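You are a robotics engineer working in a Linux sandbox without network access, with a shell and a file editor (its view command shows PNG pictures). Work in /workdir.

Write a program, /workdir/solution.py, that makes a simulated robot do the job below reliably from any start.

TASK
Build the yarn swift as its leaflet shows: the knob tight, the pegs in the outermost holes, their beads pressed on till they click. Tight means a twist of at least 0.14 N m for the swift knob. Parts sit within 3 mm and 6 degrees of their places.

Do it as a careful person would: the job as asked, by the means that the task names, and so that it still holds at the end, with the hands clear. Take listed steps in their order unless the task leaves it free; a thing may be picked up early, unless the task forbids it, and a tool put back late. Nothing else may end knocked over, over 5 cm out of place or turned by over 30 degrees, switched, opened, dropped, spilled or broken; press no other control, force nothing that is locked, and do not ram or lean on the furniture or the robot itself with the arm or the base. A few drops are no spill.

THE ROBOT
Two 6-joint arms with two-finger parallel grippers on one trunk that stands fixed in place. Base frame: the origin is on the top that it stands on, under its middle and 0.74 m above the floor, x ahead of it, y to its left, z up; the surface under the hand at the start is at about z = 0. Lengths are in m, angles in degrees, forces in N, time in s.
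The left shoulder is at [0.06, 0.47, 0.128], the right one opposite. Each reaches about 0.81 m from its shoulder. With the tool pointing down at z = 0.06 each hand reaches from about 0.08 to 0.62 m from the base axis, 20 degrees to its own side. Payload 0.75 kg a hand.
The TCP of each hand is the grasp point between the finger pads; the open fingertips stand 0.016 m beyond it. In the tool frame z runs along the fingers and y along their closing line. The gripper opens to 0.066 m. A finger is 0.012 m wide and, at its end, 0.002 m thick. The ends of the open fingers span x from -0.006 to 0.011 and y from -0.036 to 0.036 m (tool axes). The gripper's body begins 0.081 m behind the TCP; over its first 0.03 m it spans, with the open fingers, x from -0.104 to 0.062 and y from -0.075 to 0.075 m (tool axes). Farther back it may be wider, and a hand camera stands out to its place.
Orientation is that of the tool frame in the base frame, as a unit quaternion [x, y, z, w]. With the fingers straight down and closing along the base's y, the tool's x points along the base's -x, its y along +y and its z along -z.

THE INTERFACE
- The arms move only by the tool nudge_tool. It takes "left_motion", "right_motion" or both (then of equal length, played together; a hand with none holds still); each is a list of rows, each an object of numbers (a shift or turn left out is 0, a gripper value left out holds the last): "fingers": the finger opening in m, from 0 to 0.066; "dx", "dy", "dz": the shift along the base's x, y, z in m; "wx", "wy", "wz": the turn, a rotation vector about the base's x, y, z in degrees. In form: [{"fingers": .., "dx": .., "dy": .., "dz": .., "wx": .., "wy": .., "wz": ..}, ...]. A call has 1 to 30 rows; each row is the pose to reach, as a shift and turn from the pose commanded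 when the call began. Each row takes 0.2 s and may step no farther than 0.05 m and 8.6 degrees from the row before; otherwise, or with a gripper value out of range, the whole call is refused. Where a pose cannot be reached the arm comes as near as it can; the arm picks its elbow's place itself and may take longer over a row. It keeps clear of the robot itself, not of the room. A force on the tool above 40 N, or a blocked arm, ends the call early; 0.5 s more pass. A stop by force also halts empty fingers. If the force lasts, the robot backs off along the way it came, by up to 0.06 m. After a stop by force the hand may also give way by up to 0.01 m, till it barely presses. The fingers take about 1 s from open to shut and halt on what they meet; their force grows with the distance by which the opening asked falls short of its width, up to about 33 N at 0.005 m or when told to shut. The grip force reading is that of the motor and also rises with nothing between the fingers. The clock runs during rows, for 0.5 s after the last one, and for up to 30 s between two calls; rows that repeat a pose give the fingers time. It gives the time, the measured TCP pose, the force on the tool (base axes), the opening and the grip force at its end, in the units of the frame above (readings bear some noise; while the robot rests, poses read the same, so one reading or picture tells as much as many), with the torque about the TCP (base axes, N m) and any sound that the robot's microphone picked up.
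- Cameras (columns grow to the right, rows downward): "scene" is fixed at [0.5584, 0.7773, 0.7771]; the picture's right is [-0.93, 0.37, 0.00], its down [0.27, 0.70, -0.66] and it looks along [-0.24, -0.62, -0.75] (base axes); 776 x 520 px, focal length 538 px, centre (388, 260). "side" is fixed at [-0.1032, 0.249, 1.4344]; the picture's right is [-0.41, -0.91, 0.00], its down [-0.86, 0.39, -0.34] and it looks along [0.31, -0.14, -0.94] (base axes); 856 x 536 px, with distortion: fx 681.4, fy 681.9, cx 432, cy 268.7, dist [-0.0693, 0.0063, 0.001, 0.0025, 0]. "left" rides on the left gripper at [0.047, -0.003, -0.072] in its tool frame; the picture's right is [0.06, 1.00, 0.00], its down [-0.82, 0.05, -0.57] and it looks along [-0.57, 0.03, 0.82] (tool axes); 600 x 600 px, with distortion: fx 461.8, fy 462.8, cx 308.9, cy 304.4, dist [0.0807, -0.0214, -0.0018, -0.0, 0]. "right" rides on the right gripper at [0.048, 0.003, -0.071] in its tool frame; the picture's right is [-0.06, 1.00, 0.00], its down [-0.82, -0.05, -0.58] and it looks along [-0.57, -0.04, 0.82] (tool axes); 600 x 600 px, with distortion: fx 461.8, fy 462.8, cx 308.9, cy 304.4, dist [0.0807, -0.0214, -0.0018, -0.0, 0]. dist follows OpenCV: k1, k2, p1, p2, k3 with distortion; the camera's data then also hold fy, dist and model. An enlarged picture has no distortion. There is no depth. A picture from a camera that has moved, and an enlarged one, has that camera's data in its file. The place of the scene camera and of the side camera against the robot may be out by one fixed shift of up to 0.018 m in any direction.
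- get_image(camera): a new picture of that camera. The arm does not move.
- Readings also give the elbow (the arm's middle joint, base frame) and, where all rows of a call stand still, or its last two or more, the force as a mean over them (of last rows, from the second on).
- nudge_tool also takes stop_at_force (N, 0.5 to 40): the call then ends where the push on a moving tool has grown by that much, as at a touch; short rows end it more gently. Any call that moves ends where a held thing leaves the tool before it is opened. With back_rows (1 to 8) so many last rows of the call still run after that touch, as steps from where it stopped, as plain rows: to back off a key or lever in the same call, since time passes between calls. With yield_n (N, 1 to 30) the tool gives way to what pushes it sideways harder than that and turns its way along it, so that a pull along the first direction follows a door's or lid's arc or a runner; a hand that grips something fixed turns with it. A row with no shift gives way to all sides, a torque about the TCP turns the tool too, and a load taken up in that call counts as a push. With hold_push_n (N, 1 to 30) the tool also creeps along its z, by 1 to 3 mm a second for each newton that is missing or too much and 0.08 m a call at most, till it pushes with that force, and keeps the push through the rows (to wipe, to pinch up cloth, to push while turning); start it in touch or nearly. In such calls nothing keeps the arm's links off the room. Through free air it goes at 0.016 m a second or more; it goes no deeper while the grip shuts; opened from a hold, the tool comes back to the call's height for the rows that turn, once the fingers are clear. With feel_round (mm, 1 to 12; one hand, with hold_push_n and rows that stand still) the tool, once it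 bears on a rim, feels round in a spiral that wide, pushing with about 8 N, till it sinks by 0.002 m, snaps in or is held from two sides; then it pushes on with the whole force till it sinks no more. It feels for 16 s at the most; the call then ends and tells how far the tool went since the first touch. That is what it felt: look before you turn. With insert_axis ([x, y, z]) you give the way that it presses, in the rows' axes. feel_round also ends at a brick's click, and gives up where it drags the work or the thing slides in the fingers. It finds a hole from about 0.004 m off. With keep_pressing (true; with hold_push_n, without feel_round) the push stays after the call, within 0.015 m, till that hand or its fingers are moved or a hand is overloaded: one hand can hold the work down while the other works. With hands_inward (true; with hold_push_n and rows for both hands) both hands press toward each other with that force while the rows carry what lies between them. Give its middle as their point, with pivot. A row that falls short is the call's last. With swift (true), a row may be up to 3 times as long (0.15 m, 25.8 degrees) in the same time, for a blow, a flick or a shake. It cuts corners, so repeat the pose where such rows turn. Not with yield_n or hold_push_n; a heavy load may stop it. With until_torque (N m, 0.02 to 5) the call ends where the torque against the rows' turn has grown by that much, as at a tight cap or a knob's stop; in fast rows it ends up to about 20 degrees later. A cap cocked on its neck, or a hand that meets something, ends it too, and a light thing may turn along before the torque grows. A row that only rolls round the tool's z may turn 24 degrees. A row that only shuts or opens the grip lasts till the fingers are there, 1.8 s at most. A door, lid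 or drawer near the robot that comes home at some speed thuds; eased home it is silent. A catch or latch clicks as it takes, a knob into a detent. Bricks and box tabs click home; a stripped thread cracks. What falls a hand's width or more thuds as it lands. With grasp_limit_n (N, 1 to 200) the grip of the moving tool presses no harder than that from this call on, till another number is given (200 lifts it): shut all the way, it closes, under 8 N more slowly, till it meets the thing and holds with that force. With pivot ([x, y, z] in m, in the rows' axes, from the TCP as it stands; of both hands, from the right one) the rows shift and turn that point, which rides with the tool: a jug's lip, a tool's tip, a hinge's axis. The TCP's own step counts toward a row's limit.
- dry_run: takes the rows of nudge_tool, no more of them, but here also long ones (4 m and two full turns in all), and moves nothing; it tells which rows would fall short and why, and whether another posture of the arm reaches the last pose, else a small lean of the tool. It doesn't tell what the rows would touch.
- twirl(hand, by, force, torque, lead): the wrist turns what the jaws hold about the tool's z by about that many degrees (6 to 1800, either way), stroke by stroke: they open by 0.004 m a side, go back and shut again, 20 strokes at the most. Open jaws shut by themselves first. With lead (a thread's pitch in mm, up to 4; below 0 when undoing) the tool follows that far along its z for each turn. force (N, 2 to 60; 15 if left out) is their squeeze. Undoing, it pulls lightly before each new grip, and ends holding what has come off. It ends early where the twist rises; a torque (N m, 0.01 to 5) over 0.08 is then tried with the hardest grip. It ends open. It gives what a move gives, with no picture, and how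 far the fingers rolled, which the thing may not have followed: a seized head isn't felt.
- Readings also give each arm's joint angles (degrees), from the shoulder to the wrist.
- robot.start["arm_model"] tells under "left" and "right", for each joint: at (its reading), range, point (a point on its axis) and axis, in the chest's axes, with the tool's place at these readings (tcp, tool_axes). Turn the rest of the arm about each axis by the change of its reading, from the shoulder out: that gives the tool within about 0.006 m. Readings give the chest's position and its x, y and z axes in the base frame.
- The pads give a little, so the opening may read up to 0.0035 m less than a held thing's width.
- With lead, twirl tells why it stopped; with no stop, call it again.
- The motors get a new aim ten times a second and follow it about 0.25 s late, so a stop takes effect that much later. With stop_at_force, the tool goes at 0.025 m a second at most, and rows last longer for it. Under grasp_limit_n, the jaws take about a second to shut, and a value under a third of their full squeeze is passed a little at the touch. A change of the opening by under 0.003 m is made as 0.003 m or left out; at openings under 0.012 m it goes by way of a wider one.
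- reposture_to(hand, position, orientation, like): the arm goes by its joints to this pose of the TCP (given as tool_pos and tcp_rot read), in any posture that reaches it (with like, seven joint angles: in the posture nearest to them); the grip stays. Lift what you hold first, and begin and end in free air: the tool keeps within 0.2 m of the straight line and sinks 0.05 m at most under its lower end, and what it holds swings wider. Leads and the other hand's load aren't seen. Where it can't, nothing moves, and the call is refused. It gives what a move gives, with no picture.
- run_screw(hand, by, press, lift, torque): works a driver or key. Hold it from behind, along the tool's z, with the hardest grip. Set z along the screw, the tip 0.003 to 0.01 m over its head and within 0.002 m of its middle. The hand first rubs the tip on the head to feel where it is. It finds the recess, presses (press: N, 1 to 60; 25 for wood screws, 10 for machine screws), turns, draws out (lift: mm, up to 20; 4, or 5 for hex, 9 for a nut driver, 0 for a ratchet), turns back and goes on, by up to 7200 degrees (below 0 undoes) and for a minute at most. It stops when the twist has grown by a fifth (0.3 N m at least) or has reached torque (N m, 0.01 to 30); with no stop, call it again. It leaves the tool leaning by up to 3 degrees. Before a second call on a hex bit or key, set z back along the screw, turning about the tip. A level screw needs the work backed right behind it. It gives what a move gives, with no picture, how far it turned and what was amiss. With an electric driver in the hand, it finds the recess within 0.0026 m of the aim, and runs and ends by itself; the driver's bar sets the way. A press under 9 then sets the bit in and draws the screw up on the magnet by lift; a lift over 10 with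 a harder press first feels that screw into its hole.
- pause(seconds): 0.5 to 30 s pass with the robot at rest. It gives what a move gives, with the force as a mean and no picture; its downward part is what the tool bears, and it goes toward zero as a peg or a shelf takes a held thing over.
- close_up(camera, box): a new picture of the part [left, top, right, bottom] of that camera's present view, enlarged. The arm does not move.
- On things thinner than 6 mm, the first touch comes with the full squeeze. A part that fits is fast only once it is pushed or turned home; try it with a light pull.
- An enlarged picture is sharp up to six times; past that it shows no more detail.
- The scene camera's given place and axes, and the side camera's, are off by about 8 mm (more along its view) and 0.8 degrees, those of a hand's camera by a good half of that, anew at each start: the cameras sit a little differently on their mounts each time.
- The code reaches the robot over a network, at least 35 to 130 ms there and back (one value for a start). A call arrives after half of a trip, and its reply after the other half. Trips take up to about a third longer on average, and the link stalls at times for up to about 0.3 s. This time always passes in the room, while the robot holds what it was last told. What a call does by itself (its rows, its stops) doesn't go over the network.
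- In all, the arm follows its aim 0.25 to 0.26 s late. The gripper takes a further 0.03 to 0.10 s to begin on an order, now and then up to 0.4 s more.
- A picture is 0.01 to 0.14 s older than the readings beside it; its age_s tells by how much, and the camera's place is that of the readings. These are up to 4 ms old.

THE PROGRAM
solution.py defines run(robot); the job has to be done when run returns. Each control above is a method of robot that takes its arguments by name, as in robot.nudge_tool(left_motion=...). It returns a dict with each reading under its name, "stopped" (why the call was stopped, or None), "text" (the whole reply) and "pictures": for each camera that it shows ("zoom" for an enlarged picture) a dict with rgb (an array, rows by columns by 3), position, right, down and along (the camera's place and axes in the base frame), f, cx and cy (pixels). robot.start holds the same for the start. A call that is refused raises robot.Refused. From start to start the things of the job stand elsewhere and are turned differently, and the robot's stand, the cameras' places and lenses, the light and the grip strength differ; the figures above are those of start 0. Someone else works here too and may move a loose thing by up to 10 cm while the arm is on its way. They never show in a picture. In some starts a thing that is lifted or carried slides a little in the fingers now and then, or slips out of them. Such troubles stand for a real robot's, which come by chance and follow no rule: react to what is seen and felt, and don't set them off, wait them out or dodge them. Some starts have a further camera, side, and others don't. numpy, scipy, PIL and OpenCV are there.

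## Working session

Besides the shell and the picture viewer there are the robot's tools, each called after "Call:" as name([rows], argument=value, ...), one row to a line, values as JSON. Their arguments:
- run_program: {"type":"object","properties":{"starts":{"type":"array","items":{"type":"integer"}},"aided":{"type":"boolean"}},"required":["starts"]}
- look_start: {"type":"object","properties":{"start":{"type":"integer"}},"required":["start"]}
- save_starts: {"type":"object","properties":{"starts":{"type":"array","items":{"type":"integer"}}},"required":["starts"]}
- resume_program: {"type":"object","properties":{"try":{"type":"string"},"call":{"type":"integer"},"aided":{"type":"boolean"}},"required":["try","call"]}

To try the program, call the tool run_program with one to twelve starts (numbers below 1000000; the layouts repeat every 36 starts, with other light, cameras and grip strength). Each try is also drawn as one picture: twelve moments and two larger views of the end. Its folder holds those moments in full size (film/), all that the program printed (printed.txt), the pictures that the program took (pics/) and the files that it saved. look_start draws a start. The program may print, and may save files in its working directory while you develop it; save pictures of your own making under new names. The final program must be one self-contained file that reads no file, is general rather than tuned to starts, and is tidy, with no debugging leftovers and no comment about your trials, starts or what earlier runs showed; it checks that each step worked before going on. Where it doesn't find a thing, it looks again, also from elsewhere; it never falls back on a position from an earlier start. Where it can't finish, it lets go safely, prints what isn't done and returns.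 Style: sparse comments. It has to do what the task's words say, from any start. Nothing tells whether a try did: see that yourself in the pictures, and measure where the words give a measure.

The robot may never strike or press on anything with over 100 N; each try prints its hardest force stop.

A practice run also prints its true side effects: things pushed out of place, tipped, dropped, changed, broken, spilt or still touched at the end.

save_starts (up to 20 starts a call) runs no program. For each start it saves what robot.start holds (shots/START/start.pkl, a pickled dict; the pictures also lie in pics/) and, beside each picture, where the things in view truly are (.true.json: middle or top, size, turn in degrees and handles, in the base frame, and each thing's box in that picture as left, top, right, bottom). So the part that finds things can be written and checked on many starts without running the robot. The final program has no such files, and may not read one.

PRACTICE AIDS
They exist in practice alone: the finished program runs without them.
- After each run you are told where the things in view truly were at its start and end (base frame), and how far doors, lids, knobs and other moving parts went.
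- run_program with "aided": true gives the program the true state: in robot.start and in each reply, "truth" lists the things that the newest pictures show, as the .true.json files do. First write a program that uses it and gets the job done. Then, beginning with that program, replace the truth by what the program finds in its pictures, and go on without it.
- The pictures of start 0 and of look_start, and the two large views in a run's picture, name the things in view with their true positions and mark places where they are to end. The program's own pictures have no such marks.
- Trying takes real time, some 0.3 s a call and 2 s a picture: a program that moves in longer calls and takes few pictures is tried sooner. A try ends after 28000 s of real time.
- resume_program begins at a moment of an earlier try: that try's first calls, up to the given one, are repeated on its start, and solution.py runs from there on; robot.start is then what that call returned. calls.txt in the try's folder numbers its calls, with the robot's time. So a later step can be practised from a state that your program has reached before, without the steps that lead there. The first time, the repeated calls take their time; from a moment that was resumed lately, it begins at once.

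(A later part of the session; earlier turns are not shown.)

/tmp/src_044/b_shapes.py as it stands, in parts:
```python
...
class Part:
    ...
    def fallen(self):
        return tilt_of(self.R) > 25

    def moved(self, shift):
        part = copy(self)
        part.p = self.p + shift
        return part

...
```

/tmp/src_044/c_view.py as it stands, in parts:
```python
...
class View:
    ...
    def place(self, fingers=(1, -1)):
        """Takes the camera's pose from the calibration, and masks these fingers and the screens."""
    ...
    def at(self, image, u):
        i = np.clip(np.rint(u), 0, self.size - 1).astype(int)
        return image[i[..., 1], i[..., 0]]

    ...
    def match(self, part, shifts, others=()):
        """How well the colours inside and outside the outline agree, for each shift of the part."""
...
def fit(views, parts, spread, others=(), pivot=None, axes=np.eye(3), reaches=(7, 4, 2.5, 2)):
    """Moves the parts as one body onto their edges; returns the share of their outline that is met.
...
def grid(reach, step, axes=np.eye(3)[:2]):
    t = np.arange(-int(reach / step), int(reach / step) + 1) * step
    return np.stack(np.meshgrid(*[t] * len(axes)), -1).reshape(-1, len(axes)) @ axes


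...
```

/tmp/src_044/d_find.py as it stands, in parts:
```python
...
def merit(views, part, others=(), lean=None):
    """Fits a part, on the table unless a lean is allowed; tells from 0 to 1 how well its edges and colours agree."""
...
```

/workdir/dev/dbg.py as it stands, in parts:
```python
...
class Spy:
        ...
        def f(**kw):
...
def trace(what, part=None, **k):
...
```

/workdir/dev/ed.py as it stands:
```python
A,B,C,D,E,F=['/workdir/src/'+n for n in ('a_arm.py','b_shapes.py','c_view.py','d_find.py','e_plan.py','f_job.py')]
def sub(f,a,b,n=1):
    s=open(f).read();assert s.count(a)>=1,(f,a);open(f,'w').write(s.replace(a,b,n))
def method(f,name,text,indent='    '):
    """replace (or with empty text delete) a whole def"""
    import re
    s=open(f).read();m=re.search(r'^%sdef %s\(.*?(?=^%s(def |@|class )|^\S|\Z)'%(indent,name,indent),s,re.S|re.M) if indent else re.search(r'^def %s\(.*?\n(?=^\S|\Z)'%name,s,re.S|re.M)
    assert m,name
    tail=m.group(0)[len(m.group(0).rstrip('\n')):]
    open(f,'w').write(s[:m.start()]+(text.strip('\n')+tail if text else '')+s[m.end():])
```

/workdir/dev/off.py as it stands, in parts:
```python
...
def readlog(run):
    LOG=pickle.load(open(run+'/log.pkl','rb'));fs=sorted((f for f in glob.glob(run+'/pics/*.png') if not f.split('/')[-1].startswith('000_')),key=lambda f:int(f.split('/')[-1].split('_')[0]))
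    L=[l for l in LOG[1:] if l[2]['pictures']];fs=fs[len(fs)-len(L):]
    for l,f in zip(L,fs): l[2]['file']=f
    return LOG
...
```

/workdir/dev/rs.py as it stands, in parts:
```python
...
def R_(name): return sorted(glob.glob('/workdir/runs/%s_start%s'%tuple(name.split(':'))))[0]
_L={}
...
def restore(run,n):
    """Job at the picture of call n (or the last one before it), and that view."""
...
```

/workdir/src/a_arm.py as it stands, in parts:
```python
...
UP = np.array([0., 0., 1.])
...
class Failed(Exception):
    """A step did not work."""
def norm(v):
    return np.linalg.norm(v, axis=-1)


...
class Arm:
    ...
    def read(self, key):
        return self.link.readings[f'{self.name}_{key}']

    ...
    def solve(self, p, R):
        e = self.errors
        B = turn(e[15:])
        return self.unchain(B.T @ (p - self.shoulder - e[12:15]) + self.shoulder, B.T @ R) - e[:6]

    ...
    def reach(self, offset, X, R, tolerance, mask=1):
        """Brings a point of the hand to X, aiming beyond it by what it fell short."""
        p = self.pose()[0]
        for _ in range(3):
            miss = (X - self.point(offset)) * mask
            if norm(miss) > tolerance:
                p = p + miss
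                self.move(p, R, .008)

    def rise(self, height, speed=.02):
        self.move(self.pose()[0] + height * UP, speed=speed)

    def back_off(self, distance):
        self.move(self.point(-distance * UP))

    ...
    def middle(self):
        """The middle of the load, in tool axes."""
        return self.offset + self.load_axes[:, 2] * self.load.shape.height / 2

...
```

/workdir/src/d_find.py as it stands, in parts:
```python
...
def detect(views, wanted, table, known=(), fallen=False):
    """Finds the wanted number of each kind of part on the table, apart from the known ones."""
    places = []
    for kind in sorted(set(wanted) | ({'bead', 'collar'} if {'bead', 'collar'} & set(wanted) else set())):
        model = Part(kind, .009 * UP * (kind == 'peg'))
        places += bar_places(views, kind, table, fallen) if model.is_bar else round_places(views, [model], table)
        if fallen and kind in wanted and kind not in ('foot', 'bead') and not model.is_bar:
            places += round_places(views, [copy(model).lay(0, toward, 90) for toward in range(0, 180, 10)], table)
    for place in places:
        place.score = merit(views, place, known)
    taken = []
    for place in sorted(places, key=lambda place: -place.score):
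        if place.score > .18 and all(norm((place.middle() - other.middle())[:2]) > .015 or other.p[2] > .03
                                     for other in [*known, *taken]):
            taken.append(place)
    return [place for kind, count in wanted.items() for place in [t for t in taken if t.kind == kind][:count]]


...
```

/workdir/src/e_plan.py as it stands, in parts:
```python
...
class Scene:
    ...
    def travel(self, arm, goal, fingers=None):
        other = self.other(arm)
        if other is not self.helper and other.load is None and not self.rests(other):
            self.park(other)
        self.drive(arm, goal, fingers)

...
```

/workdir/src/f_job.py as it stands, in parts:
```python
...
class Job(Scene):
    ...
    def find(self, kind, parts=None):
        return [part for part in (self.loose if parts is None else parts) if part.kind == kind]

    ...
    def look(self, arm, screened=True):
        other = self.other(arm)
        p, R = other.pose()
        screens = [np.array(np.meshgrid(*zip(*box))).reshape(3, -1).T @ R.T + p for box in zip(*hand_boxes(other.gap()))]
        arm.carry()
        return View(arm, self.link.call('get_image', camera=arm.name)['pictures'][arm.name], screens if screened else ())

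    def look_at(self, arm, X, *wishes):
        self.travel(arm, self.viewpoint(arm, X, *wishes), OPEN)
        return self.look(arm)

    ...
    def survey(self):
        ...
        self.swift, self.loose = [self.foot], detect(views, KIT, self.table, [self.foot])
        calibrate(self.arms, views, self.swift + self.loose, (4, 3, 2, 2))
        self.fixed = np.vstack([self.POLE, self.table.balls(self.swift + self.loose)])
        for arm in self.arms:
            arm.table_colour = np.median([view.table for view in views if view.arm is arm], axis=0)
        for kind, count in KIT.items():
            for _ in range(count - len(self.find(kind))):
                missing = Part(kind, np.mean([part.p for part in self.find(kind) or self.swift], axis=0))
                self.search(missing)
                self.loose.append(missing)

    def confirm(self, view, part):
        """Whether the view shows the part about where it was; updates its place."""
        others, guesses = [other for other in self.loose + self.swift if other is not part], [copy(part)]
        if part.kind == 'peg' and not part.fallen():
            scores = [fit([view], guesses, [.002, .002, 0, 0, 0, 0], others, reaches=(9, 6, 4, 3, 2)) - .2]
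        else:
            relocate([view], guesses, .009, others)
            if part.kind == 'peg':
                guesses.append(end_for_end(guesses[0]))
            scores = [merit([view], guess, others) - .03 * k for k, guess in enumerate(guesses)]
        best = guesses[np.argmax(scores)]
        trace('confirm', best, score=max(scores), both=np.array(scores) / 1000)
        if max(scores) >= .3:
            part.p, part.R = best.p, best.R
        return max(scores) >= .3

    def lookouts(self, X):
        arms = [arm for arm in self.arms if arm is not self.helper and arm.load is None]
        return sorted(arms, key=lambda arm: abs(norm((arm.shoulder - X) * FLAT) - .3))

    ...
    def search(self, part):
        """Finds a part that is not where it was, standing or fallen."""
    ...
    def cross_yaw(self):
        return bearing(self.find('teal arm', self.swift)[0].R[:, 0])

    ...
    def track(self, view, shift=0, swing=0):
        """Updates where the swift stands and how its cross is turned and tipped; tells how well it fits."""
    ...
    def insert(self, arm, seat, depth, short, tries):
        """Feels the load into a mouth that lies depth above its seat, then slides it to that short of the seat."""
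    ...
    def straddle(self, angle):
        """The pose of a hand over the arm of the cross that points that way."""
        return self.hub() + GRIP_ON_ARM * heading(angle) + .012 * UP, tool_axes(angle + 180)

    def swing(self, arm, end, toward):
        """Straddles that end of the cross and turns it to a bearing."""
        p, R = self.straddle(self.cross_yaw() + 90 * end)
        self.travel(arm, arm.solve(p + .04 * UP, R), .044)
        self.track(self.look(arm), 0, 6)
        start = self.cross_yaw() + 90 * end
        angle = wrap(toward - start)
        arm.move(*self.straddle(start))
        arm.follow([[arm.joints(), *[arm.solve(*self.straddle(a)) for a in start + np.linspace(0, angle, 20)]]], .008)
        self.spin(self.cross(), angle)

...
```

```bash
cd /workdir && grep -n -E "peg|FAILED" runs/044_start48/trace.txt | grep -v "track" | sed -n 1,60p | cut -c1-200; grep -h -E "confirm peg" runs/04[24]_*/trace.txt | sed -E 's/.*err(\S+).*score=(\S+).*/\2/' | sort -n | tr '\n' ' '
```

```text
43:135 213s FAILED the ring was not gripped tb=
139:323 506s confirm peg [371.9,-98.7,9.0] err[2.9,6.3,-0.5] tilt0/0.0 score=0.27 both=[0.3]
140:325 509s found peg [331.6,-92.8,8.0] err[4.0,28.3,-46.0] tilt0/90.0 scores=[20.0]
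141:327 515s found peg [474.4,-216.1,8.0] err[72.2,28.4,-46.0] tilt0/90.0 scores=[25.2]
142:329 527s found peg [524.3,-342.6,8.0] err[72.6,-66.5,-46.0] tilt0/90.0 scores=[33.9]
143:339 549s found peg [367.5,-101.5,9.0] err[-1.5,3.5,-0.5] tilt0/0.0 scores=[35.3]
144:351 582s found peg [367.6,-101.5,9.0] err[-1.4,3.5,-0.5] tilt0/0.0 scores=[37.9]
145:371 653s found peg [478.5,-526.0,8.0] err[105.0,-278.9,-46.0] tilt0/90.0 scores=[47.6]
146:374 677s confirm peg [481.4,-519.3,8.0] err[107.9,-272.4,-46.0] tilt0/90.0 score=0.06 both=[0.1,-0.0]
148:378 683s found peg [461.7,-184.9,8.0] err[84.3,11.7,-46.0] tilt0/90.0 scores=[32.5]
149:380 690s found peg [461.7,-184.9,8.0] err[84.3,11.7,-46.0] tilt0/90.0 scores=[32.5]
150:390 703s found peg [367.6,-101.7,9.0] err[-1.4,3.3,-0.5] tilt0/0.0 scores=[34.9]
151:401 724s found peg [367.9,-101.3,9.0] err[-1.1,3.7,-0.5] tilt0/0.0 scores=[36.1]
152:421 792s found peg [536.4,-527.4,8.0] err[162.9,-279.0,-46.0] tilt0/90.0 scores=[44.3]
153:424 818s confirm peg [537.0,-530.5,8.0] err[163.5,-282.9,-46.0] tilt0/90.0 score=0.01 both=[0.0,-0.0]
155:440 842s found peg [367.1,-101.7,9.0] err[-1.9,3.3,-0.5] tilt0/0.0 scores=[35.0,12.6,7.1,20.9,4.2,6.0,10.9,14.5,10.0,2.3,8.4,6.1,18.5,15.6,14.3,11.3,15.1,15.0,28.1,22.8,9.7,12.9,2.8,20.3,-0.6,17.4
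156:451 876s found peg [367.5,-101.3,9.0] err[-1.5,3.7,-0.5] tilt0/0.0 scores=[36.1,2.8,2.1,2.3,2.8,3.7,2.3,-0.2,2.4,-4.3,-0.0,3.0,5.3,19.4,6.1,12.1,8.0,3.3,6.9,17.4,6.4,12.7,-5.2,-5.5,18.0,-0.2,1.1]
157:471 961s found peg [458.2,-526.9,8.0] err[84.6,-279.2,-46.0] tilt0/90.0 scores=[48.5,3.0,-5.9,2.0,0.8,4.0,-5.3,3.7,-2.9,-0.3,8.9,4.8,7.6,-7.8,-8.0,-7.9,-7.9,-7.5,-8.0,-2.2,-3.7,-3.0,-1.1,2.2,0.5,8
158:474 998s confirm peg [458.5,-529.1,8.0] err[85.0,-283.3,-46.0] tilt0/90.0 score=0.02 both=[0.0,-0.0]
159:480 1011s found peg [462.7,-185.6,8.0] err[86.7,10.8,-46.0] tilt0/90.0 scores=[32.8,3.8,2.7,2.1,0.7,3.3,-0.8,4.1,9.9,9.7,5.6,5.5,0.8,-1.9,-2.4]
160:490 1032s found peg [368.2,-101.3,9.0] err[-0.8,3.7,-0.5] tilt0/0.0 scores=[32.1,7.8,9.0,11.7,3.5,7.7,7.1,14.2,17.8,20.4,8.5,4.0,9.1,6.8,10.7,8.0,10.7,16.2,4.6,5.9,15.0,6.9,12.9,17.3,-4.2,-1.9,-1.
161:501 1071s found peg [368.2,-100.8,9.0] err[-0.8,4.2,-0.5] tilt0/0.0 scores=[35.7,2.4,3.7,1.4,2.5,3.2,2.1,1.8,4.4,4.6,-6.4,1.6,-3.2,24.8,8.2,7.9,12.2,9.3,5.9,26.1,13.9,5.1,7.2,-1.1,9.2,3.1,-1.1]
162:521 1156s found peg [524.3,-526.9,8.0] err[150.7,-278.4,-46.0] tilt0/90.0 scores=[44.4,6.2,-2.1,-5.4,-5.9,2.6,3.3,8.0,10.2,7.7,4.2,8.7,9.4,-7.8,-7.7,-7.9,-7.9,-8.0,-7.6,11.0,15.4,11.4,3.3,11.1,3.7
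163:524 1193s confirm peg [526.9,-529.8,8.0] err[153.3,-281.2,-46.0] tilt0/90.0 score=0.03 both=[0.0,-0.0]
165:540 1218s found peg [367.2,-102.2,9.0] err[-1.8,2.8,-0.5] tilt0/0.0 scores=[28.8,8.2,3.9,8.1,6.2,7.9,7.3,16.1,-2.1,11.2,3.0,8.5,19.0,15.6,7.6,7.6,14.1,9.8,11.7,-0.1,12.6,17.2,-0.6,4.8,7.0,-3.0,-2.
166:551 1257s found peg [367.6,-101.4,9.0] err[-1.4,3.6,-0.5] tilt0/0.0 scores=[35.0,2.8,4.6,4.0,4.6,4.6,3.5,0.8,2.0,4.5,5.5,-3.5,-5.4,20.9,7.0,6.7,14.6,6.7,13.2,10.3,28.4,9.7,18.4,7.6,19.6,-3.0,1.5]
167:571 1342s found peg [588.2,-526.5,8.0] err[214.7,-279.1,-46.0] tilt0/90.0 scores=[36.7,3.0,2.3,3.0,-3.6,5.7,-5.3,17.1,14.8,10.6,23.6,7.1,10.1,4.7,7.2,6.8,6.0,6.7,7.5,-7.8,-8.0,-7.9,-7.4,-7.7,-7.4,
168:593 1434s found peg [393.0,-221.9,9.0] err[-9.0,-21.9,-0.5] tilt0/0.0 scores=[27.6,2.7,0.1,-2.6,-2.5,-2.3,3.1,-2.6,-7.1,-6.2,5.3,3.1,-1.3,-8.0,-8.0,-7.9,-7.1,-6.5,-2.2,0.1,-3.3,0.7,7.9,-5.8,0.5,6.
169:611 1511s found peg [272.6,-431.1,141.9] err[-156.3,-216.3,59.3] tilt0/130.0 scores=[33.7,11.7,-1.3,7.9,4.6,6.2,2.6,27.8,19.7,24.8,14.3,12.2,16.3,32.4,25.9,28.0,24.4,18.0,26.9,29.6,14.7,19.1,24.5,
170:611 1511s FAILED the peg was not found tb=
173:636 1573s found peg [367.3,-102.0,9.0] err[-1.7,3.0,-0.5] tilt0/0.0 scores=[31.2,8.0,6.7,8.4,3.0,10.5,5.4,10.8,7.3,17.6,5.1,6.6,11.0,11.6,23.5,11.1,21.5,21.6,17.0,16.3,10.0,16.3,9.5,16.7,16.6,0.1,
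174:647 1608s found peg [367.7,-101.2,9.0] err[-1.3,3.8,-0.5] tilt0/0.0 scores=[34.1,3.8,4.8,2.1,3.8,6.9,3.0,6.4,2.9,2.5,8.0,1.6,-0.5,23.6,10.2,15.3,15.1,5.5,7.2,21.1,19.2,15.7,16.5,9.9,8.5,-0.9,5.9]
175:667 1693s found peg [500.4,-526.7,8.0] err[126.9,-279.0,-46.0] tilt0/90.0 scores=[43.8,8.7,9.0,4.8,1.2,4.2,5.0,4.5,11.1,9.3,10.4,7.0,9.1,-7.9,-8.0,-8.0,-7.9,-7.8,-8.0,-3.7,-5.1,-3.0,-5.4,0.7,-2.4,
176:670 1730s confirm peg [385.9,-147.3,9.0] err[-0.1,5.7,-0.5] tilt0/0.0 score=0.55 both=[0.6]
177:673 1734s over peg [385.9,-147.3,9.0] r g35.7 F[-3.9,-3.4,1.0] cost0.7 pitch0 miss=[-0.1,-0.2,0.8]
178:675 1735s load peg [386.5,-147.6,10.3] err[0.7,5.5,0.8] tilt0/0.3 r g12.3 F[-3.7,-3.7,2.2] off[1.4,0.0,44.4] met=0.70 moved=[0.2,-0.8,-1.3]
179:678 1742s load peg [254.5,-434.7,259.2] err[1.3,3.9,1.7] tilt1/0.6 r g12.3 F[5.4,0.8,5.1] off[1.7,-0.6,43.1] met=0.75 moved=[-0.9,0.3,0.1]
184:694 1762s load peg [243.3,-118.7,119.0] err[-0.9,2.9,0.4] tilt2/2.1 r g12.3 F[0.4,1.4,3.6] off[1.0,-0.4,43.2] met=0.78 moved=[0.5,-0.5,0.2]
186:699 1768s aim peg [243.3,-118.7,119.0] r g12.3 F[0.7,0.0,-1.1] miss=[-0.3,-1.3,5.1] X=[247.6,-119.3,90.3]
187:700 1769s in peg [243.3,-118.7,119.0] r g12.3 F[-0.7,-1.6,2.3] miss=[-0.9,-0.2,-2.8] x=[-7.7,-6.4]
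188:701 1770s lower peg [243.3,-118.7,119.0] r g12.3 F[4.1,4.6,7.8] miss=[-0.3,-0.4,1.0]
189:702 1770s load peg [247.4,-119.3,80.7] err[-0.8,3.0,0.2] tilt2/2.2 r g12.3 F[4.1,4.6,7.8] off[1.4,-1.0,43.4] met=0.75 moved=[-0.2,0.1,-0.4]
191:702 1770s down peg [247.4,-119.3,80.7] miss=[0.2,-0.9,3.4]
193:706 1774s seated peg [246.9,-119.4,80.9] err[-1.1,2.9,0.4] tilt2/2.2 met=0.81 d=[-0.7,-0.6,1.7]
194:713 1788s confirm peg [402.5,-194.6,9.0] err[0.5,6.4,-0.5] tilt0/0.0 score=0.41 both=[0.4]
195:718 1794s over peg [402.5,-194.6,9.0] r g36.4 F[-2.1,-1.7,-1.3] cost0.7 pitch0 miss=[-0.1,-0.9,0.1]
196:720 1795s load peg [404.3,-196.0,10.5] err[1.4,4.7,1.0] tilt1/0.9 r g12.3 F[6.8,5.6,0.0] off[2.1,1.1,43.4] met=0.64 moved=[0.7,-1.9,-1.5]
197:723 1802s load peg [253.4,-436.6,259.9] err[0.9,4.1,1.4] tilt1/0.8 r g12.3 F[5.5,1.3,3.8] off[3.5,-0.7,41.8] met=0.71 moved=[-0.7,0.4,0.3]
202:739 1826s load peg [243.6,-120.4,119.0] err[-0.2,3.1,0.4] tilt2/2.4 r g12.3 F[0.6,0.6,3.6] off[2.8,-0.4,42.1] met=0.74 moved=[0.1,-0.6,-0.2]
204:744 1832s aim peg [243.6,-120.4,119.0] r g12.3 F[-0.4,-0.6,-1.1] miss=[0.0,-0.9,5.7] X=[246.6,-119.7,89.6]
205:745 1833s in peg [243.6,-120.4,119.0] r g12.3 F[0.3,-1.3,2.5] miss=[-0.9,0.1,-2.5] x=[-7.7,-6.4]
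206:746 1834s lower peg [243.6,-120.4,119.0] r g12.3 F[1.8,2.7,11.3] miss=[-0.2,-0.5,0.1]
207:747 1834s load peg [246.4,-119.4,78.7] err[-0.6,2.7,0.2] tilt3/2.5 r g12.3 F[1.8,2.7,11.3] off[2.9,-1.0,42.0] met=0.74 moved=[-0.1,0.2,0.0]
209:747 1834s down peg [246.4,-119.4,78.7] miss=[-0.6,0.8,1.3]
211:751 1838s seated peg [245.9,-119.1,79.9] err[-1.0,2.8,0.3] tilt3/2.7 met=0.84 d=[-0.5,-0.6,1.8]
212:758 1851s confirm peg [419.0,-244.2,9.0] err[2.0,4.8,-0.5] tilt0/0.0 score=0.61 both=[0.6]
213:760 1853s over peg [419.0,-244.2,9.0] r g36.3 F[-3.7,-2.3,1.6] cost0.5 pitch0 miss=[-0.5,0.5,-0.2]
214:762 1855s load peg [419.1,-244.8,10.8] err[2.0,4.9,1.3] tilt0/0.3 r g12.3 F[-2.1,-2.1,1.8] off[2.3,-0.4,43.7] met=0.72 moved=[0.4,-0.8,-1.8]
215:765 1859s load peg [253.1,-438.3,259.5] err[1.6,4.0,1.0] tilt0/0.7 r g12.3 F[5.1,2.0,5.1] off[2.5,-1.0,41.9] met=0.78 moved=[-0.3,0.6,0.2]
220:781 1882s load peg [244.1,-121.1,119.6] err[-0.4,2.9,0.0] tilt2/2.4 r g12.3 F[1.0,0.9,3.8] off[2.4,-0.4,42.1] met=0.70 moved=[0.6,-0.9,0.0]
-0.19 -0.19 -0.19 -0.18 -0.18 -0.18 -0.18 -0.18 -0.17 -0.11 -0.09 -0.02 0.01 0.01 0.02 0.03 0.06 0.27 0.31 0.41 0.51 0.51 0.52 0.54 0.54 0.54 0.55 0.55 0.55 0.55 0.55 0.57 0.57 0.57 0.58 0.58 0.58 0.59 0.59 0.59 0.59 0.59 0.59 0.59 0.59 0.59 0.59 0.59 0.59 0.59 0.60 0.60 0.60 0.60 0.60 0.60 0.60 0.60 0.60 0.60 0.61 0.61 0.61 0.61 0.61 0.61 0.61 0.61 0.62 0.62 0.62 0.62 0.62 0.62 0.62 0.62 0.62 0.63 0.63 0.63 0.63 0.63 0.63 0.63 0.63 0.64 0.64 0.64 0.65 0.65 0.65 0.65 0.65 0.66 0.66 0.66 0.66 0.66 0.66 0.67 0.67 0.68 0.68 0.70 0.71 
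```

```bash
cd /workdir/dev && python3 rs.py s600 044:48 323 325 327
```

```text
(no output)
```

View /workdir/view/m.png

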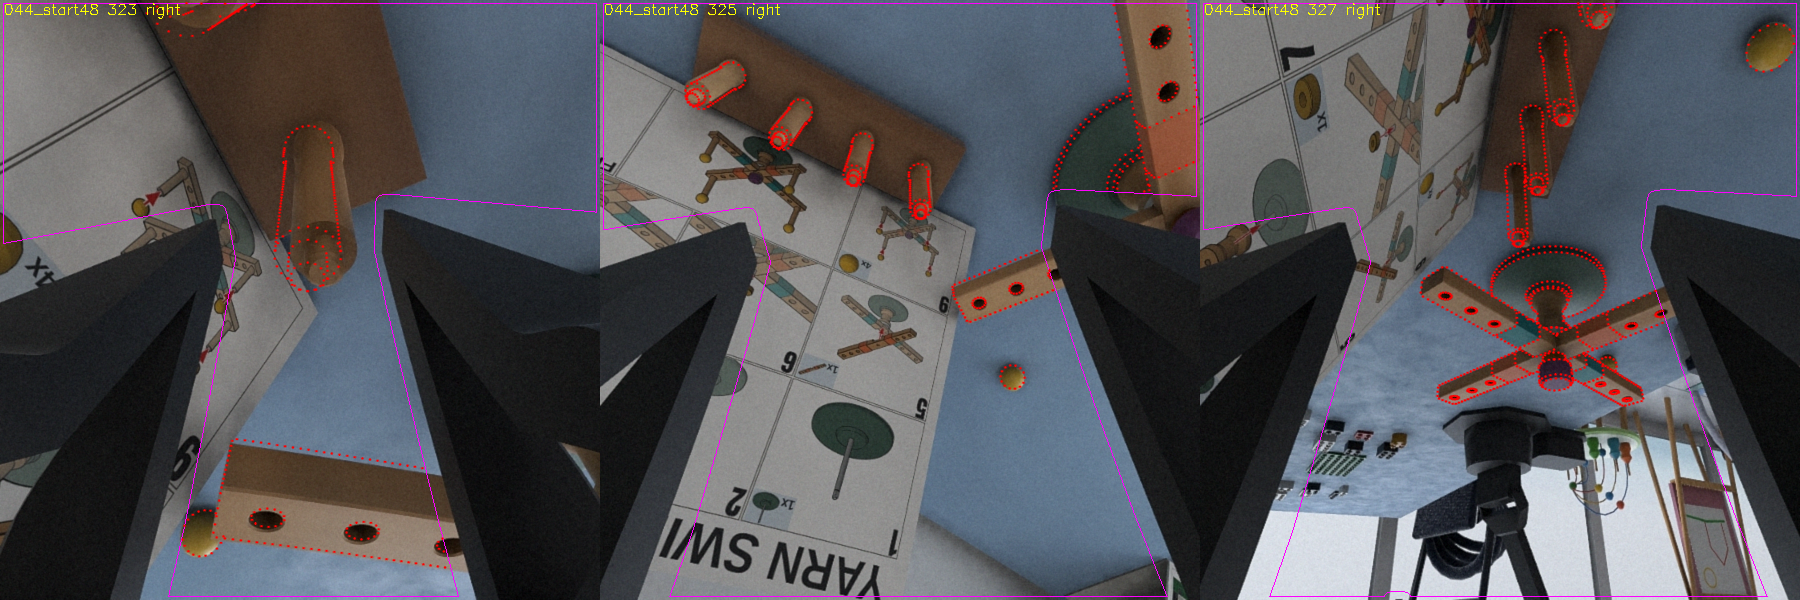

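```bash
cd /workdir/dev && cat > t6.py <<'EOF'
from rs import *
import re,rs
J,v=restore(R_('044:48'),371)
print([round(float(J.table.at(J.table.room,np.array(X)/1000)),3) for X in ([478.5,-526,0],[536,-527,0],[458,-527,0],[588,-526,0],[524,-342,0],[461,-185,0])])
for run in sorted(glob.glob('/workdir/runs/04[24]_start*')):
    T=open(run+'/trace.txt').read().split('\n');o=[]
    for l in T:
        m=re.match(r'(\d+) \d+s confirm peg \[(.*?)\] .*/0.0 score=(\S+)',l)
        if not m: continue
        n=int(m[1]);X=np.array(eval(m[2]))/1000
        J,v=restore(run,n)
        part=min(J.find('peg'),key=lambda p:norm(p.p-X));others=[p for p in J.loose+J.swift if p is not part]
        t=time.time()
        G=[part.moved(d) for d in grid(.0035,.0035)]
        S=[fit([v],[g],[.002,.002,0,0,0,0],others,reaches=(9,6,4,3,2))-.2 for g in G]
        b=G[int(np.argmax(S))]
        o.append('%s>%.2f(%.1f)'%(m[3],max(S),1000*norm(b.p-X)))
    print(run[-11:],' '.join(o),'%.1fs'%(time.time()-t));rs._L.clear()
EOF
python3 t6.py
```

```text
[0.005, 0.005, 0.005, 0.005, 0.06, 0.06]
042_start32 0.54>0.54(0.0) 0.54>0.54(0.0) 0.61>0.61(0.0) 0.67>0.67(0.1) 0.1s
042_start33 0.61>0.61(0.0) 0.61>0.62(0.1) 0.63>0.63(0.0) 0.62>0.63(0.0) 0.1s
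042_start34 0.59>0.59(0.0) 0.57>0.59(0.0) 0.58>0.59(0.0) 0.61>0.61(0.0) 0.1s
042_start37 0.61>0.61(0.0) 0.59>0.59(0.0) 0.59>0.59(0.0) 0.61>0.62(0.0) 0.1s
042_start38 0.31>0.43(1.5) -0.19>-0.18(4.5) 0.55>0.55(0.0) -0.18>-0.14(3.1) 0.60>0.61(0.0) -0.18>-0.07(4.7) -0.18>-0.07(5.0) -0.19>-0.07(5.1) -0.17>-0.07(5.5) -0.19>-0.04(4.9) -0.18>-0.09(5.8) -0.18>-0.06(4.8) 0.1s
042_start39 0.63>0.63(0.0) 0.60>0.60(0.0) 0.57>0.57(0.0) 0.63>0.63(0.0) 0.1s
042_start40 0.66>0.66(0.0) 0.70>0.70(0.0) 0.71>0.71(0.0) 0.68>0.68(0.0) 0.1s
042_start41 0.60>0.61(0.0) 0.59>0.59(0.0) 0.59>0.60(0.1) 0.64>0.64(0.0) 0.1s
042_start42 0.63>0.63(0.0) 0.60>0.60(0.1) 0.60>0.60(0.0) 0.62>0.64(0.0) 0.1s
042_start43 0.66>0.66(0.0) 0.62>0.62(0.1) 0.59>0.59(0.0) 0.63>0.63(0.0) 0.1s
042_start44 0.63>0.63(0.0) 0.65>0.65(0.0) 0.62>0.63(0.0) 0.67>0.67(0.0) 0.1s
042_start45 0.66>0.67(0.1) 0.60>0.60(0.0) 0.59>0.66(0.1) -0.02>0.65(3.9) 0.63>0.63(0.0) 0.1s
044_start46  0.1s
044_start47 0.65>0.65(0.1) 0.64>0.65(0.0) 0.60>0.61(0.1) 0.66>0.67(0.0) 0.1s
044_start48 0.27>0.56(3.7) 0.55>0.55(0.0) 0.41>0.46(1.5) 0.61>0.61(0.0) 0.63>0.63(0.1) 0.1s
044_start49 0.62>0.62(0.0) 0.59>0.59(0.0) 0.51>0.51(0.0) 0.52>0.55(0.0) 0.1s
044_start50 0.60>0.60(0.0) 0.55>0.55(0.0) 0.62>0.62(0.0) 0.59>0.60(0.0) 0.1s
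044_start51 0.65>0.65(0.1) 0.60>0.60(0.0) 0.59>0.59(0.1) 0.59>0.59(0.0) 0.1s
044_start52 0.59>0.59(0.0) 0.55>0.56(0.0) -0.09>0.02(8.0) 0.57>0.57(0.0) 0.62>0.63(0.1) 0.1s
044_start53  0.1s
044_start54 0.62>0.63(0.0) 0.66>0.66(0.0) 0.61>0.61(0.0) 0.65>0.65(0.0) 0.1s
044_start55 0.51>0.51(0.0) 0.58>0.58(0.0) 0.54>0.54(0.0) 0.66>0.66(0.1) 0.1s
044_start56 0.60>0.61(0.0) 0.65>0.65(0.0) 0.55>0.56(0.1) -0.11>0.63(3.8) 0.68>0.68(0.0) 0.1s
044_start57 0.62>0.62(0.0) 0.64>0.64(0.0) 0.58>0.58(0.0) 0.59>0.59(0.1) 0.1s
```

```bash
cd /workdir && grep -E "(confirm|found) peg" runs/044_start52/trace.txt runs/044_start56/trace.txt runs/042_start45/trace.txt runs/042_start38/trace.txt | cut -c1-150; cd dev; python3 rs.py s450 044:52 $(grep -E "confirm peg.*score=-" ../runs/044_start52/trace.txt | cut -d' ' -f1) 044:56 $(grep -E "confirm peg.*score=-" ../runs/044_start56/trace.txt | cut -d' ' -f1) 042:45 $(grep -E "confirm peg.*score=-" ../runs/042_start45/trace.txt | cut -d' ' -f1)  044:48 713
```

```text
runs/044_start52/trace.txt:277 444s confirm peg [409.4,-172.3,9.0] err[-2.6,-2.3,-0.5] tilt0/0.0 score=0.59 both=[0.6]
runs/044_start52/trace.txt:320 501s confirm peg [407.1,-223.5,9.0] err[-3.9,-2.5,-0.5] tilt0/0.0 score=0.55 both=[0.6]
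runs/044_start52/trace.txt:359 555s confirm peg [398.8,-263.6,9.0] err[-14.2,7.4,-0.5] tilt4/0.0 score=-0.09 both=[-0.1]
runs/044_start52/trace.txt:361 558s found peg [406.0,-275.1,9.0] err[-5.0,-3.1,-0.5] tilt0/0.0 scores=[49.6]
runs/044_start52/trace.txt:363 562s confirm peg [407.0,-274.2,9.0] err[-4.0,-2.2,-0.5] tilt0/0.0 score=0.57 both=[0.6]
runs/044_start52/trace.txt:404 617s confirm peg [405.0,-324.7,9.0] err[-4.0,-2.7,-0.5] tilt0/0.0 score=0.62 both=[0.6]
runs/044_start56/trace.txt:275 445s confirm peg [394.1,-130.0,9.0] err[-1.9,1.0,-0.5] tilt0/0.0 score=0.60 both=[0.6]
runs/044_start56/trace.txt:314 498s confirm peg [396.9,-181.8,9.0] err[-2.1,0.2,-0.5] tilt0/0.0 score=0.65 both=[0.6]
runs/044_start56/trace.txt:353 556s confirm peg [400.5,-232.7,9.0] err[-1.5,0.3,-0.5] tilt0/0.0 score=0.55 both=[0.6]
runs/044_start56/trace.txt:395 616s confirm peg [406.2,-280.2,9.0] err[0.2,3.8,-0.5] tilt0/0.0 score=-0.11 both=[-0.1]
runs/044_start56/trace.txt:397 619s found peg [404.3,-283.6,9.0] err[-1.7,0.4,-0.5] tilt0/0.0 scores=[63.7]
runs/044_start56/trace.txt:399 623s confirm peg [404.8,-283.5,9.0] err[-1.2,0.5,-0.5] tilt0/0.0 score=0.68 both=[0.7]
runs/042_start45/trace.txt:359 551s confirm peg [385.8,-117.3,9.0] err[2.8,3.7,-0.5] tilt0/0.0 score=0.66 both=[0.7]
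runs/042_start45/trace.txt:409 624s confirm peg [392.7,-164.7,9.0] err[2.7,2.3,-0.5] tilt0/0.0 score=0.60 both=[0.6]
runs/042_start45/trace.txt:490 729s confirm peg [376.7,-64.9,9.0] err[2.7,2.1,-0.5] tilt0/0.0 score=0.59 both=[0.6]
runs/042_start45/trace.txt:553 812s confirm peg [401.2,-217.0,9.0] err[5.2,-1.0,-0.5] tilt0/0.0 score=-0.02 both=[-0.0]
runs/042_start45/trace.txt:555 814s found peg [399.0,-213.6,9.0] err[3.0,2.4,-0.5] tilt0/0.0 scores=[77.4]
runs/042_start45/trace.txt:557 818s confirm peg [398.7,-214.1,9.0] err[2.7,1.9,-0.5] tilt0/0.0 score=0.63 both=[0.6]
runs/042_start38/trace.txt:322 495s confirm peg [342.6,-151.8,9.0] err[-1.4,2.2,-0.5] tilt0/0.0 score=0.31 both=[0.3]
runs/042_start38/trace.txt:379 569s confirm peg [322.8,-105.8,9.0] err[67.8,39.2,-2.5] tilt15/0.0 score=-0.19 both=[-0.2]
runs/042_start38/trace.txt:381 572s found peg [365.6,-238.4,9.0] err[0.6,1.6,-0.5] tilt0/0.0 scores=[66.3]
runs/042_start38/trace.txt:383 578s confirm peg [364.4,-238.9,9.0] err[-0.6,1.1,-0.5] tilt0/0.0 score=0.55 both=[0.6]
runs/042_start38/trace.txt:425 636s confirm peg [364.8,-197.6,9.0] err[34.8,7.4,-0.5] tilt0/0.0 score=-0.18 both=[-0.2]
runs/042_start38/trace.txt:427 639s found peg [329.1,-203.4,9.0] err[0.1,2.6,-0.5] tilt0/0.0 scores=[45.3]
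runs/042_start38/trace.txt:429 643s confirm peg [329.1,-204.3,9.0] err[0.1,1.7,-0.5] tilt0/0.0 score=0.60 both=[0.6]
runs/042_start38/trace.txt:467 696s confirm peg [385.9,-243.4,9.0] err[161.9,-102.4,-1.5] tilt26/0.0 score=-0.18 both=[-0.2]
runs/042_start38/trace.txt:471 704s found peg [177.9,-80.1,8.0] err[-80.4,89.2,-47.0] tilt26/90.0 scores=[30.8]
runs/042_start38/trace.txt:474 714s found peg [567.1,-523.7,8.0] err[387.5,-384.7,-47.0] tilt26/90.0 scores=[32.9]
runs/042_start38/trace.txt:495 752s found peg [303.3,-284.1,9.0] err[79.3,-143.1,-1.5] tilt26/0.0 scores=[28.3]
runs/042_start38/trace.txt:515 818s found peg [363.6,-533.5,8.0] err[95.7,-385.7,-47.0] tilt26/90.0 scores=[24.2]
runs/042_start38/trace.txt:537 895s found peg [322.1,64.4,8.0] err[86.3,-63.2,-123.0] tilt0/90.0 scores=[31.4]
runs/042_start38/trace.txt:555 951s found peg [511.4,-533.3,8.0] err[243.3,-386.4,-47.0] tilt26/90.0 scores=[22.4]
runs/042_start38/trace.txt:566 972s confirm peg [385.1,-243.3,9.0] err[161.1,-102.3,-1.5] tilt26/0.0 score=-0.18 both=[-0.2]
runs/042_start38/trace.txt:570 980s found peg [178.2,-80.6,8.0] err[-80.0,88.9,-47.0] tilt26/90.0 scores=[34.6]
runs/042_start38/trace.txt:573 990s found peg [178.2,-80.6,8.0] err[-80.0,88.9,-47.0] tilt26/90.0 scores=[34.6]
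runs/042_start38/trace.txt:614 1094s found peg [366.4,-533.8,8.0] err[98.5,-385.3,-47.0] tilt26/90.0 scores=[34.9]
runs/042_start38/trace.txt:654 1225s found peg [509.7,-533.8,8.0] err[241.9,-385.0,-47.0] tilt26/90.0 scores=[18.7]
runs/042_start38/trace.txt:665 1246s confirm peg [385.3,-242.8,9.0] err[161.3,-101.8,-1.5] tilt26/0.0 score=-0.19 both=[-0.2]
runs/042_start38/trace.txt:669 1253s found peg [178.2,-80.8,8.0] err[-80.2,88.4,-47.0] tilt26/90.0 scores=[28.7]
runs/042_start38/trace.txt:672 1264s found peg [538.5,-524.9,8.0] err[359.0,-385.3,-47.0] tilt26/90.0 scores=[29.8]
runs/042_start38/trace.txt:753 1500s found peg [513.9,-533.7,8.0] err[246.0,-385.5,-47.0] tilt26/90.0 scores=[23.4]
runs/042_start38/trace.txt:764 1522s confirm peg [386.0,-242.3,9.0] err[162.0,-101.3,-1.5] tilt26/0.0 score=-0.17 both=[-0.2]
runs/042_start38/trace.txt:768 1530s found peg [177.8,-79.5,8.0] err[-80.4,90.1,-47.0] tilt26/90.0 scores=[31.3]
runs/042_start38/trace.txt:771 1542s found peg [177.8,-79.5,8.0] err[-80.4,90.1,-47.0] tilt26/90.0 scores=[31.3]
runs/042_start38/trace.txt:812 1648s found peg [371.2,-533.9,8.0] err[103.2,-386.3,-47.0] tilt26/90.0 scores=[28.8]
runs/042_start38/trace.txt:863 1802s confirm peg [385.3,-243.1,9.0] err[161.3,-102.1,-1.5] tilt26/0.0 score=-0.19 both=[-0.2]
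runs/042_start38/trace.txt:867 1810s found peg [178.7,-80.5,8.0] err[-79.5,89.0,-47.0] tilt26/90.0 scores=[31.5]
runs/042_start38/trace.txt:870 1821s found peg [178.7,-80.5,8.0] err[-79.5,89.0,-47.0] tilt26/90.0 scores=[31.5]
runs/042_start38/trace.txt:951 2059s found peg [514.2,-533.8,8.0] err[246.2,-385.8,-47.0] tilt26/90.0 scores=[19.6]
runs/042_start38/trace.txt:962 2081s confirm peg [386.6,-242.3,9.0] err[162.6,-101.3,-1.5] tilt26/0.0 score=-0.18 both=[-0.2]
runs/042_start38/trace.txt:966 2089s found peg [178.0,-79.6,8.0] err[-80.4,89.7,-47.0] tilt26/90.0 scores=[30.6]
runs/042_start38/trace.txt:969 2101s found peg [178.0,-79.6,8.0] err[-80.4,89.7,-47.0] tilt26/90.0 scores=[30.6]
runs/042_start38/trace.txt:1050 2356s found peg [510.3,-533.5,8.0] err[242.3,-386.0,-47.0] tilt26/90.0 scores=[19.6]
runs/042_start38/trace.txt:1061 2380s confirm peg [385.8,-243.5,9.0] err[161.8,-102.5,-1.5] tilt26/0.0 score=-0.18 both=[-0.2]
runs/042_start38/trace.txt:1065 2388s found peg [178.4,-80.4,8.0] err[-79.8,89.0,-47.0] tilt26/90.0 scores=[31.7]
runs/042_start38/trace.txt:1068 2400s found peg [178.4,-80.4,8.0] err[-79.8,89.0,-47.0] tilt26/90.0 scores=[31.7]
runs/042_start38/trace.txt:1109 2513s found peg [367.2,-533.5,8.0] err[99.1,-386.8,-47.0] tilt26/90.0 scores=[28.4]
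runs/042_start38/trace.txt:1149 2656s found peg [513.5,-533.8,8.0] err[245.6,-385.8,-47.0] tilt26/90.0 scores=[25.0]
```

View /workdir/view/m.png

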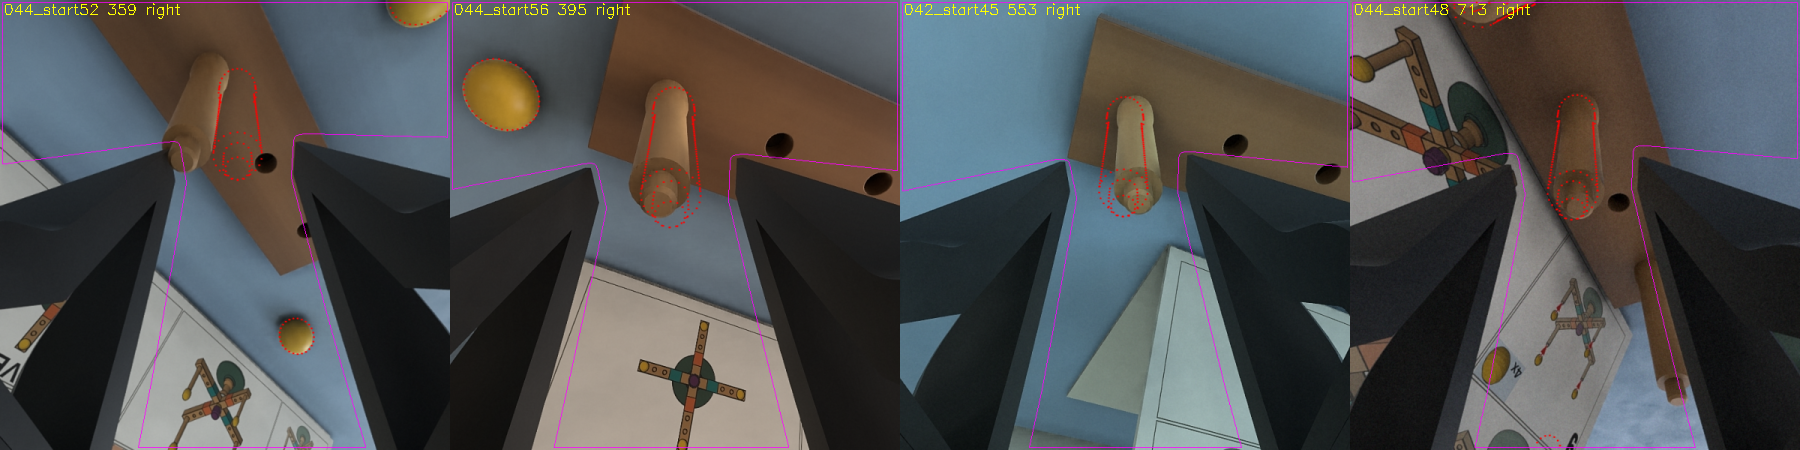

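```bash
cd /workdir && cat > /tmp/e2.py <<'EOF'
import sys; sys.path.insert(0,'dev')
from ed import *
sub(F,'''            scores = [fit([view], guesses, [.002, .002, 0, 0, 0, 0], others, reaches=(9, 6, 4, 3, 2)) - .2]
''','''            guesses = [part.moved(shift) for shift in grid(.0105, .0035)]
            scores = [fit([view], [guess], [.002, .002, 0, 0, 0, 0], others, reaches=(9, 6, 4, 3, 2)) - .2 for guess in guesses]
''')
sub(F,"score=max(scores), both=np.array(scores) / 1000)","score=max(scores), both=np.array(scores[:2]) / 1000)")
sub(F,'''                self.search(missing)
                self.loose.append(missing)
''','''                self.search(missing)
                self.loose.append(missing)
        for peg in self.find('peg'):
            self.confirm(self.look_at(self.lookouts(peg.p)[0], peg.middle(), 0, -10), peg)
''')
sub(D,'''        place.score = merit(views, place, known)
    taken = []''','''        place.score = merit(views, place, known)
        if fallen and place.kind == 'peg':
            # The table's edge looks like a lying peg, and a standing one hardly shows against its holder.
            place.score += -.3 * (table.at(table.room, place.middle()) < .012) if place.fallen() else .1
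    taken = []''')
sub(F,'''        p, R = self.straddle(self.cross_yaw() + 90 * end)
        self.travel(arm, arm.solve(p + .04 * UP, R), .044)
        self.track(self.look(arm), 0, 6)
        start = self.cross_yaw() + 90 * end
''','''        for _ in range(3):
            p, R = self.straddle(self.cross_yaw() + 90 * end)
            self.travel(arm, arm.solve(p + .04 * UP, R), .044)
            view = self.look(arm)
            if self.track(view, 0, 15) > .4:
                break
            self.track(view, .009, 45)
        else:
            raise Failed('the cross is not where it was')
        start = self.cross_yaw() + 90 * end
''')
EOF
python3 /tmp/e2.py; cd dev; cat > t7.py <<'EOF'
from rs import *
import re,rs
M=[]
for run in sorted(glob.glob('/workdir/runs/04[24]_start*')):
    L=readlog(run);T=open(run+'/trace.txt').read().split('\n')
    ns={l[2]['n'] for l in L[1:] if l[2]['pictures'] and 'swing' in l[2]['stack'][:4]}
    M+=[(float(l.split('met=')[1].split()[0]),run[-11:],l.split()[0]) for l in T if ' track ' in l and int(l.split()[0]) in ns]
print(len(M),sorted(M)[:12])
EOF
python3 t7.py; grep -n -B22 -A28 "FAILED" ../runs/044_start54/trace.txt | tail -52 | cut -c1-190
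```

```text
181 [(0.27, '044_start51', '671'), (0.76, '042_start42', '668'), (0.77, '042_start43', '372'), (0.77, '042_start43', '646'), (0.77, '044_start56', '719'), (0.78, '042_start42', '612'), (0.78, '044_start51', '460'), (0.78, '044_start54', '573'), (0.78, '044_start56', '607'), (0.79, '042_start32', '314'), (0.79, '042_start32', '397'), (0.79, '044_start49', '519')]
233-528 814s load bead [230.3,-153.7,199.6] err[-2.2,2.4,0.6] tilt2/2.2 r g24.7 F[-2.4,-5.9,-2.1] off[4.7,0.8,17.5] met=0.60 moved=[-0.6,0.3,-0.6]
234-528 814s track foot [225.4,-3.7,0.0] err[-2.6,3.3,0.0] tilt0/0.0 yaw0.6 tilt0.7 (0,0) met=0.85
235-528 814s peg peg [227.3,-153.6,83.7] err[-1.8,2.6,0.2] tilt1/1.0 met=0.80
236-530 816s aim bead [230.3,-153.7,199.6] r g24.7 F[1.0,2.6,2.1] miss=[0.4,0.0,5.6] X=[227.1,-155.1,172.7]
237-531 817s peck miss=[0.1,1.0,2.8]
238-532 818s peck miss=[0.4,-0.4,-0.4]
239-533 819s peck miss=[0.3,-0.6,-2.0]
240-534 820s peck miss=[0.7,-0.5,-3.1]
241-535 821s peck miss=[1.0,-0.2,-4.3]
242-536 822s peck miss=[1.2,-0.2,-6.9]
243-536 822s in bead [230.3,-153.7,199.6] r g24.5 F[-1.7,-3.3,2.7] miss=[1.2,-0.2,-6.9] x=[-5.6,-8.0]
244-537 822s load bead [227.7,-156.1,166.7] err[-3.1,1.1,1.7] tilt15/1.7 r g24.5 F[-1.7,-3.3,2.7] off[4.1,1.1,17.0] met=0.59 moved=[0.9,0.0,-1.1]
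245-537 822s down bead [227.7,-156.1,166.7] miss=[-1.1,-0.6,2.1]
246-541 826s track foot [225.4,-3.9,0.0] err[-2.6,3.1,0.0] tilt0/0.0 yaw0.6 tilt1.5 (0,1) met=0.83
247-541 826s seated bead [229.0,-155.5,165.5] err[-2.1,2.1,-0.5] tilt14/1.9 met=0.66 d=[2.4,1.6,3.6]
248-545 831s press bead [230.0,-154.1,162.0] r g7.0 F[-2.8,-4.5,9.0] miss=[1.4,2.6,2.4] heard= Fh=[-1.7, 4.4, 11.0]
249-546 832s press bead [230.0,-154.1,162.0] r g7.0 F[-2.5,-6.3,16.1] miss=[2.6,3.7,-0.0] heard= Fh=[-2.1, 5.6, 12.0]
250-547 833s press bead [230.0,-154.1,162.0] r g7.0 F[-4.3,-8.0,20.5] miss=[3.3,5.1,-1.7] heard= Fh=[-1.8, 6.2, 11.9]
251-548 834s press bead [230.0,-154.1,162.0] r g7.0 F[-4.1,-10.0,26.2] miss=[5.1,7.0,-3.3] heard= Fh=[-2.1, 6.2, 13.0]
252-549 835s press bead [230.0,-154.1,162.0] r g7.2 F[-3.0,-11.2,32.0] miss=[6.9,7.5,-4.9] heard= Fh=[-1.1, 4.9, 13.2]
253-550 837s press bead [230.0,-154.1,162.0] r g7.4 F[-5.8,-12.9,37.4] miss=[8.9,8.7,-6.2] heard= Fh=[-1.9, 4.9, 13.8]
254-551 ['run', 'push', 'press', 'click']  stopped in row 3 (right hand): the force on the tool passed its limit at 41 N (the readings are from
255:551 838s FAILED the right arm was stopped: stopped in row 3 (right hand): the force on the tool passed its limit at 41 N (the readings are from after the stop); the c tb=
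256-564 856s track foot [225.3,-3.7,0.0] err[-1.7,3.3,0.0] tilt0/0.0 yaw-0.4 tilt0.1 (-1,0) met=0.87
257-566 858s track foot [225.3,-3.8,0.0] err[-1.7,3.2,0.0] tilt0/0.0 yaw-0.5 tilt0.2 (-1,0) met=0.87
258-568 862s track foot [225.1,-4.0,0.0] err[-1.9,3.0,0.0] tilt0/0.0 yaw-0.5 tilt0.6 (-1,0) met=0.86
259-573 873s track foot [225.4,-3.8,0.0] err[-1.6,3.2,0.0] tilt0/0.0 yaw81.0 tilt0.2 (82,0) met=0.78
260-582 886s lifted r g27.5 F[0.5,5.0,1.1] short=[0.0,0.0,1.7] tipped=-0.18
261-583 886s track foot [224.7,-3.8,0.0] err[-2.3,3.2,0.0] tilt0/0.0 yaw179.9 tilt1.9 (179,0) met=0.68
262-585 890s track foot [225.3,-4.0,0.0] err[-1.7,3.0,0.0] tilt0/0.0 yaw179.9 tilt1.6 (179,0) met=0.85
263-588 894s press bead [223.0,146.2,162.2] l g8.5 F[-2.8,5.7,6.8] miss=[0.3,0.6,-1.3] heard= Fh=[-1.8, -4.8, 9.6]
264-589 ['run', 'push', 'press', 'click'] snap 
265-589 895s press bead [223.0,146.2,162.2] l g8.5 F[-4.0,5.8,12.2] miss=[3.0,-0.7,-4.9] heard=snap Fh=[-3.0, -5.8, 10.2]
266-593 898s track foot [225.2,-4.0,0.0] err[-1.8,3.0,0.0] tilt0/0.0 yaw-179.6 tilt1.2 (180,0) met=0.87
267-593 898s seated bead [224.4,148.7,164.9] err[-3.5,4.0,0.9] tilt1/1.5 met=1.00 d=[0.2,0.1,1.7]
268-599 910s confirm bead [295.6,-280.2,0.0] err[-1.4,2.8,0.0] tilt0/0.0 score=1.00 both=[1.0]
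269-603 914s over bead [295.6,-280.2,0.0] r g48.4 F[3.8,3.0,-3.5] cost0.2 pitch0 miss=[0.6,0.4,0.2]
270-605 916s load bead [294.5,-279.1,0.4] err[-1.5,2.9,0.4] tilt0/0.0 r g25.0 F[2.2,2.7,0.1] off[3.0,-0.6,19.6] met=0.88 moved=[0.4,1.5,-0.4]
271-608 920s load bead [251.1,-436.0,281.6] err[0.1,3.0,0.6] tilt0/0.2 r g25.0 F[-0.8,0.1,-5.7] off[3.4,0.9,19.2] met=0.85 moved=[0.1,-0.2,-0.4]
272-610 924s track foot [225.1,-3.2,0.0] err[-1.9,3.8,0.0] tilt0/0.0 yaw-179.6 tilt0.2 (-180,0) met=0.88
273-612 926s track foot [225.5,-3.3,0.0] err[-1.5,3.7,0.0] tilt0/0.0 yaw-179.6 tilt0.8 (-180,0) met=0.83
274-621 936s lifted l g27.2 F[0.2,-1.2,-0.7] short=[0.0,0.0,2.2] tipped=0.32
275-622 936s track foot [225.6,-3.8,0.0] err[-1.4,3.2,0.0] tilt0/0.0 yaw-179.6 tilt1.0 (-180,0) met=0.71
276-624 939s load bead [227.1,-154.0,198.4] err[-1.7,1.9,0.4] tilt1/0.9 r g25.0 F[-3.2,-8.3,-4.7] off[3.5,0.7,18.8] met=0.87 moved=[-1.2,0.6,0.6]
277-624 939s track foot [225.1,-3.4,0.0] err[-1.9,3.6,0.0] tilt0/0.0 yaw-179.8 tilt0.5 (-180,0) met=0.88
278-624 939s peg peg [226.8,-153.5,85.2] err[-1.3,3.1,-0.3] tilt1/0.5 met=0.80
279-625 940s aim bead [227.1,-154.0,198.4] r g25.0 F[1.4,2.8,3.4] miss=[0.3,0.1,4.7] X=[226.7,-154.3,174.2]
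280-626 941s peck miss=[0.2,-0.3,1.1]
281-627 942s peck miss=[-0.6,1.1,-2.4]
282-628 943s peck miss=[-0.7,0.8,-5.3]
283-628 943s in bead [227.1,-154.0,198.4] r g25.0 F[-1.1,-0.4,2.1] miss=[-0.7,0.8,-5.3] x=[-5.7,-8.2]
```

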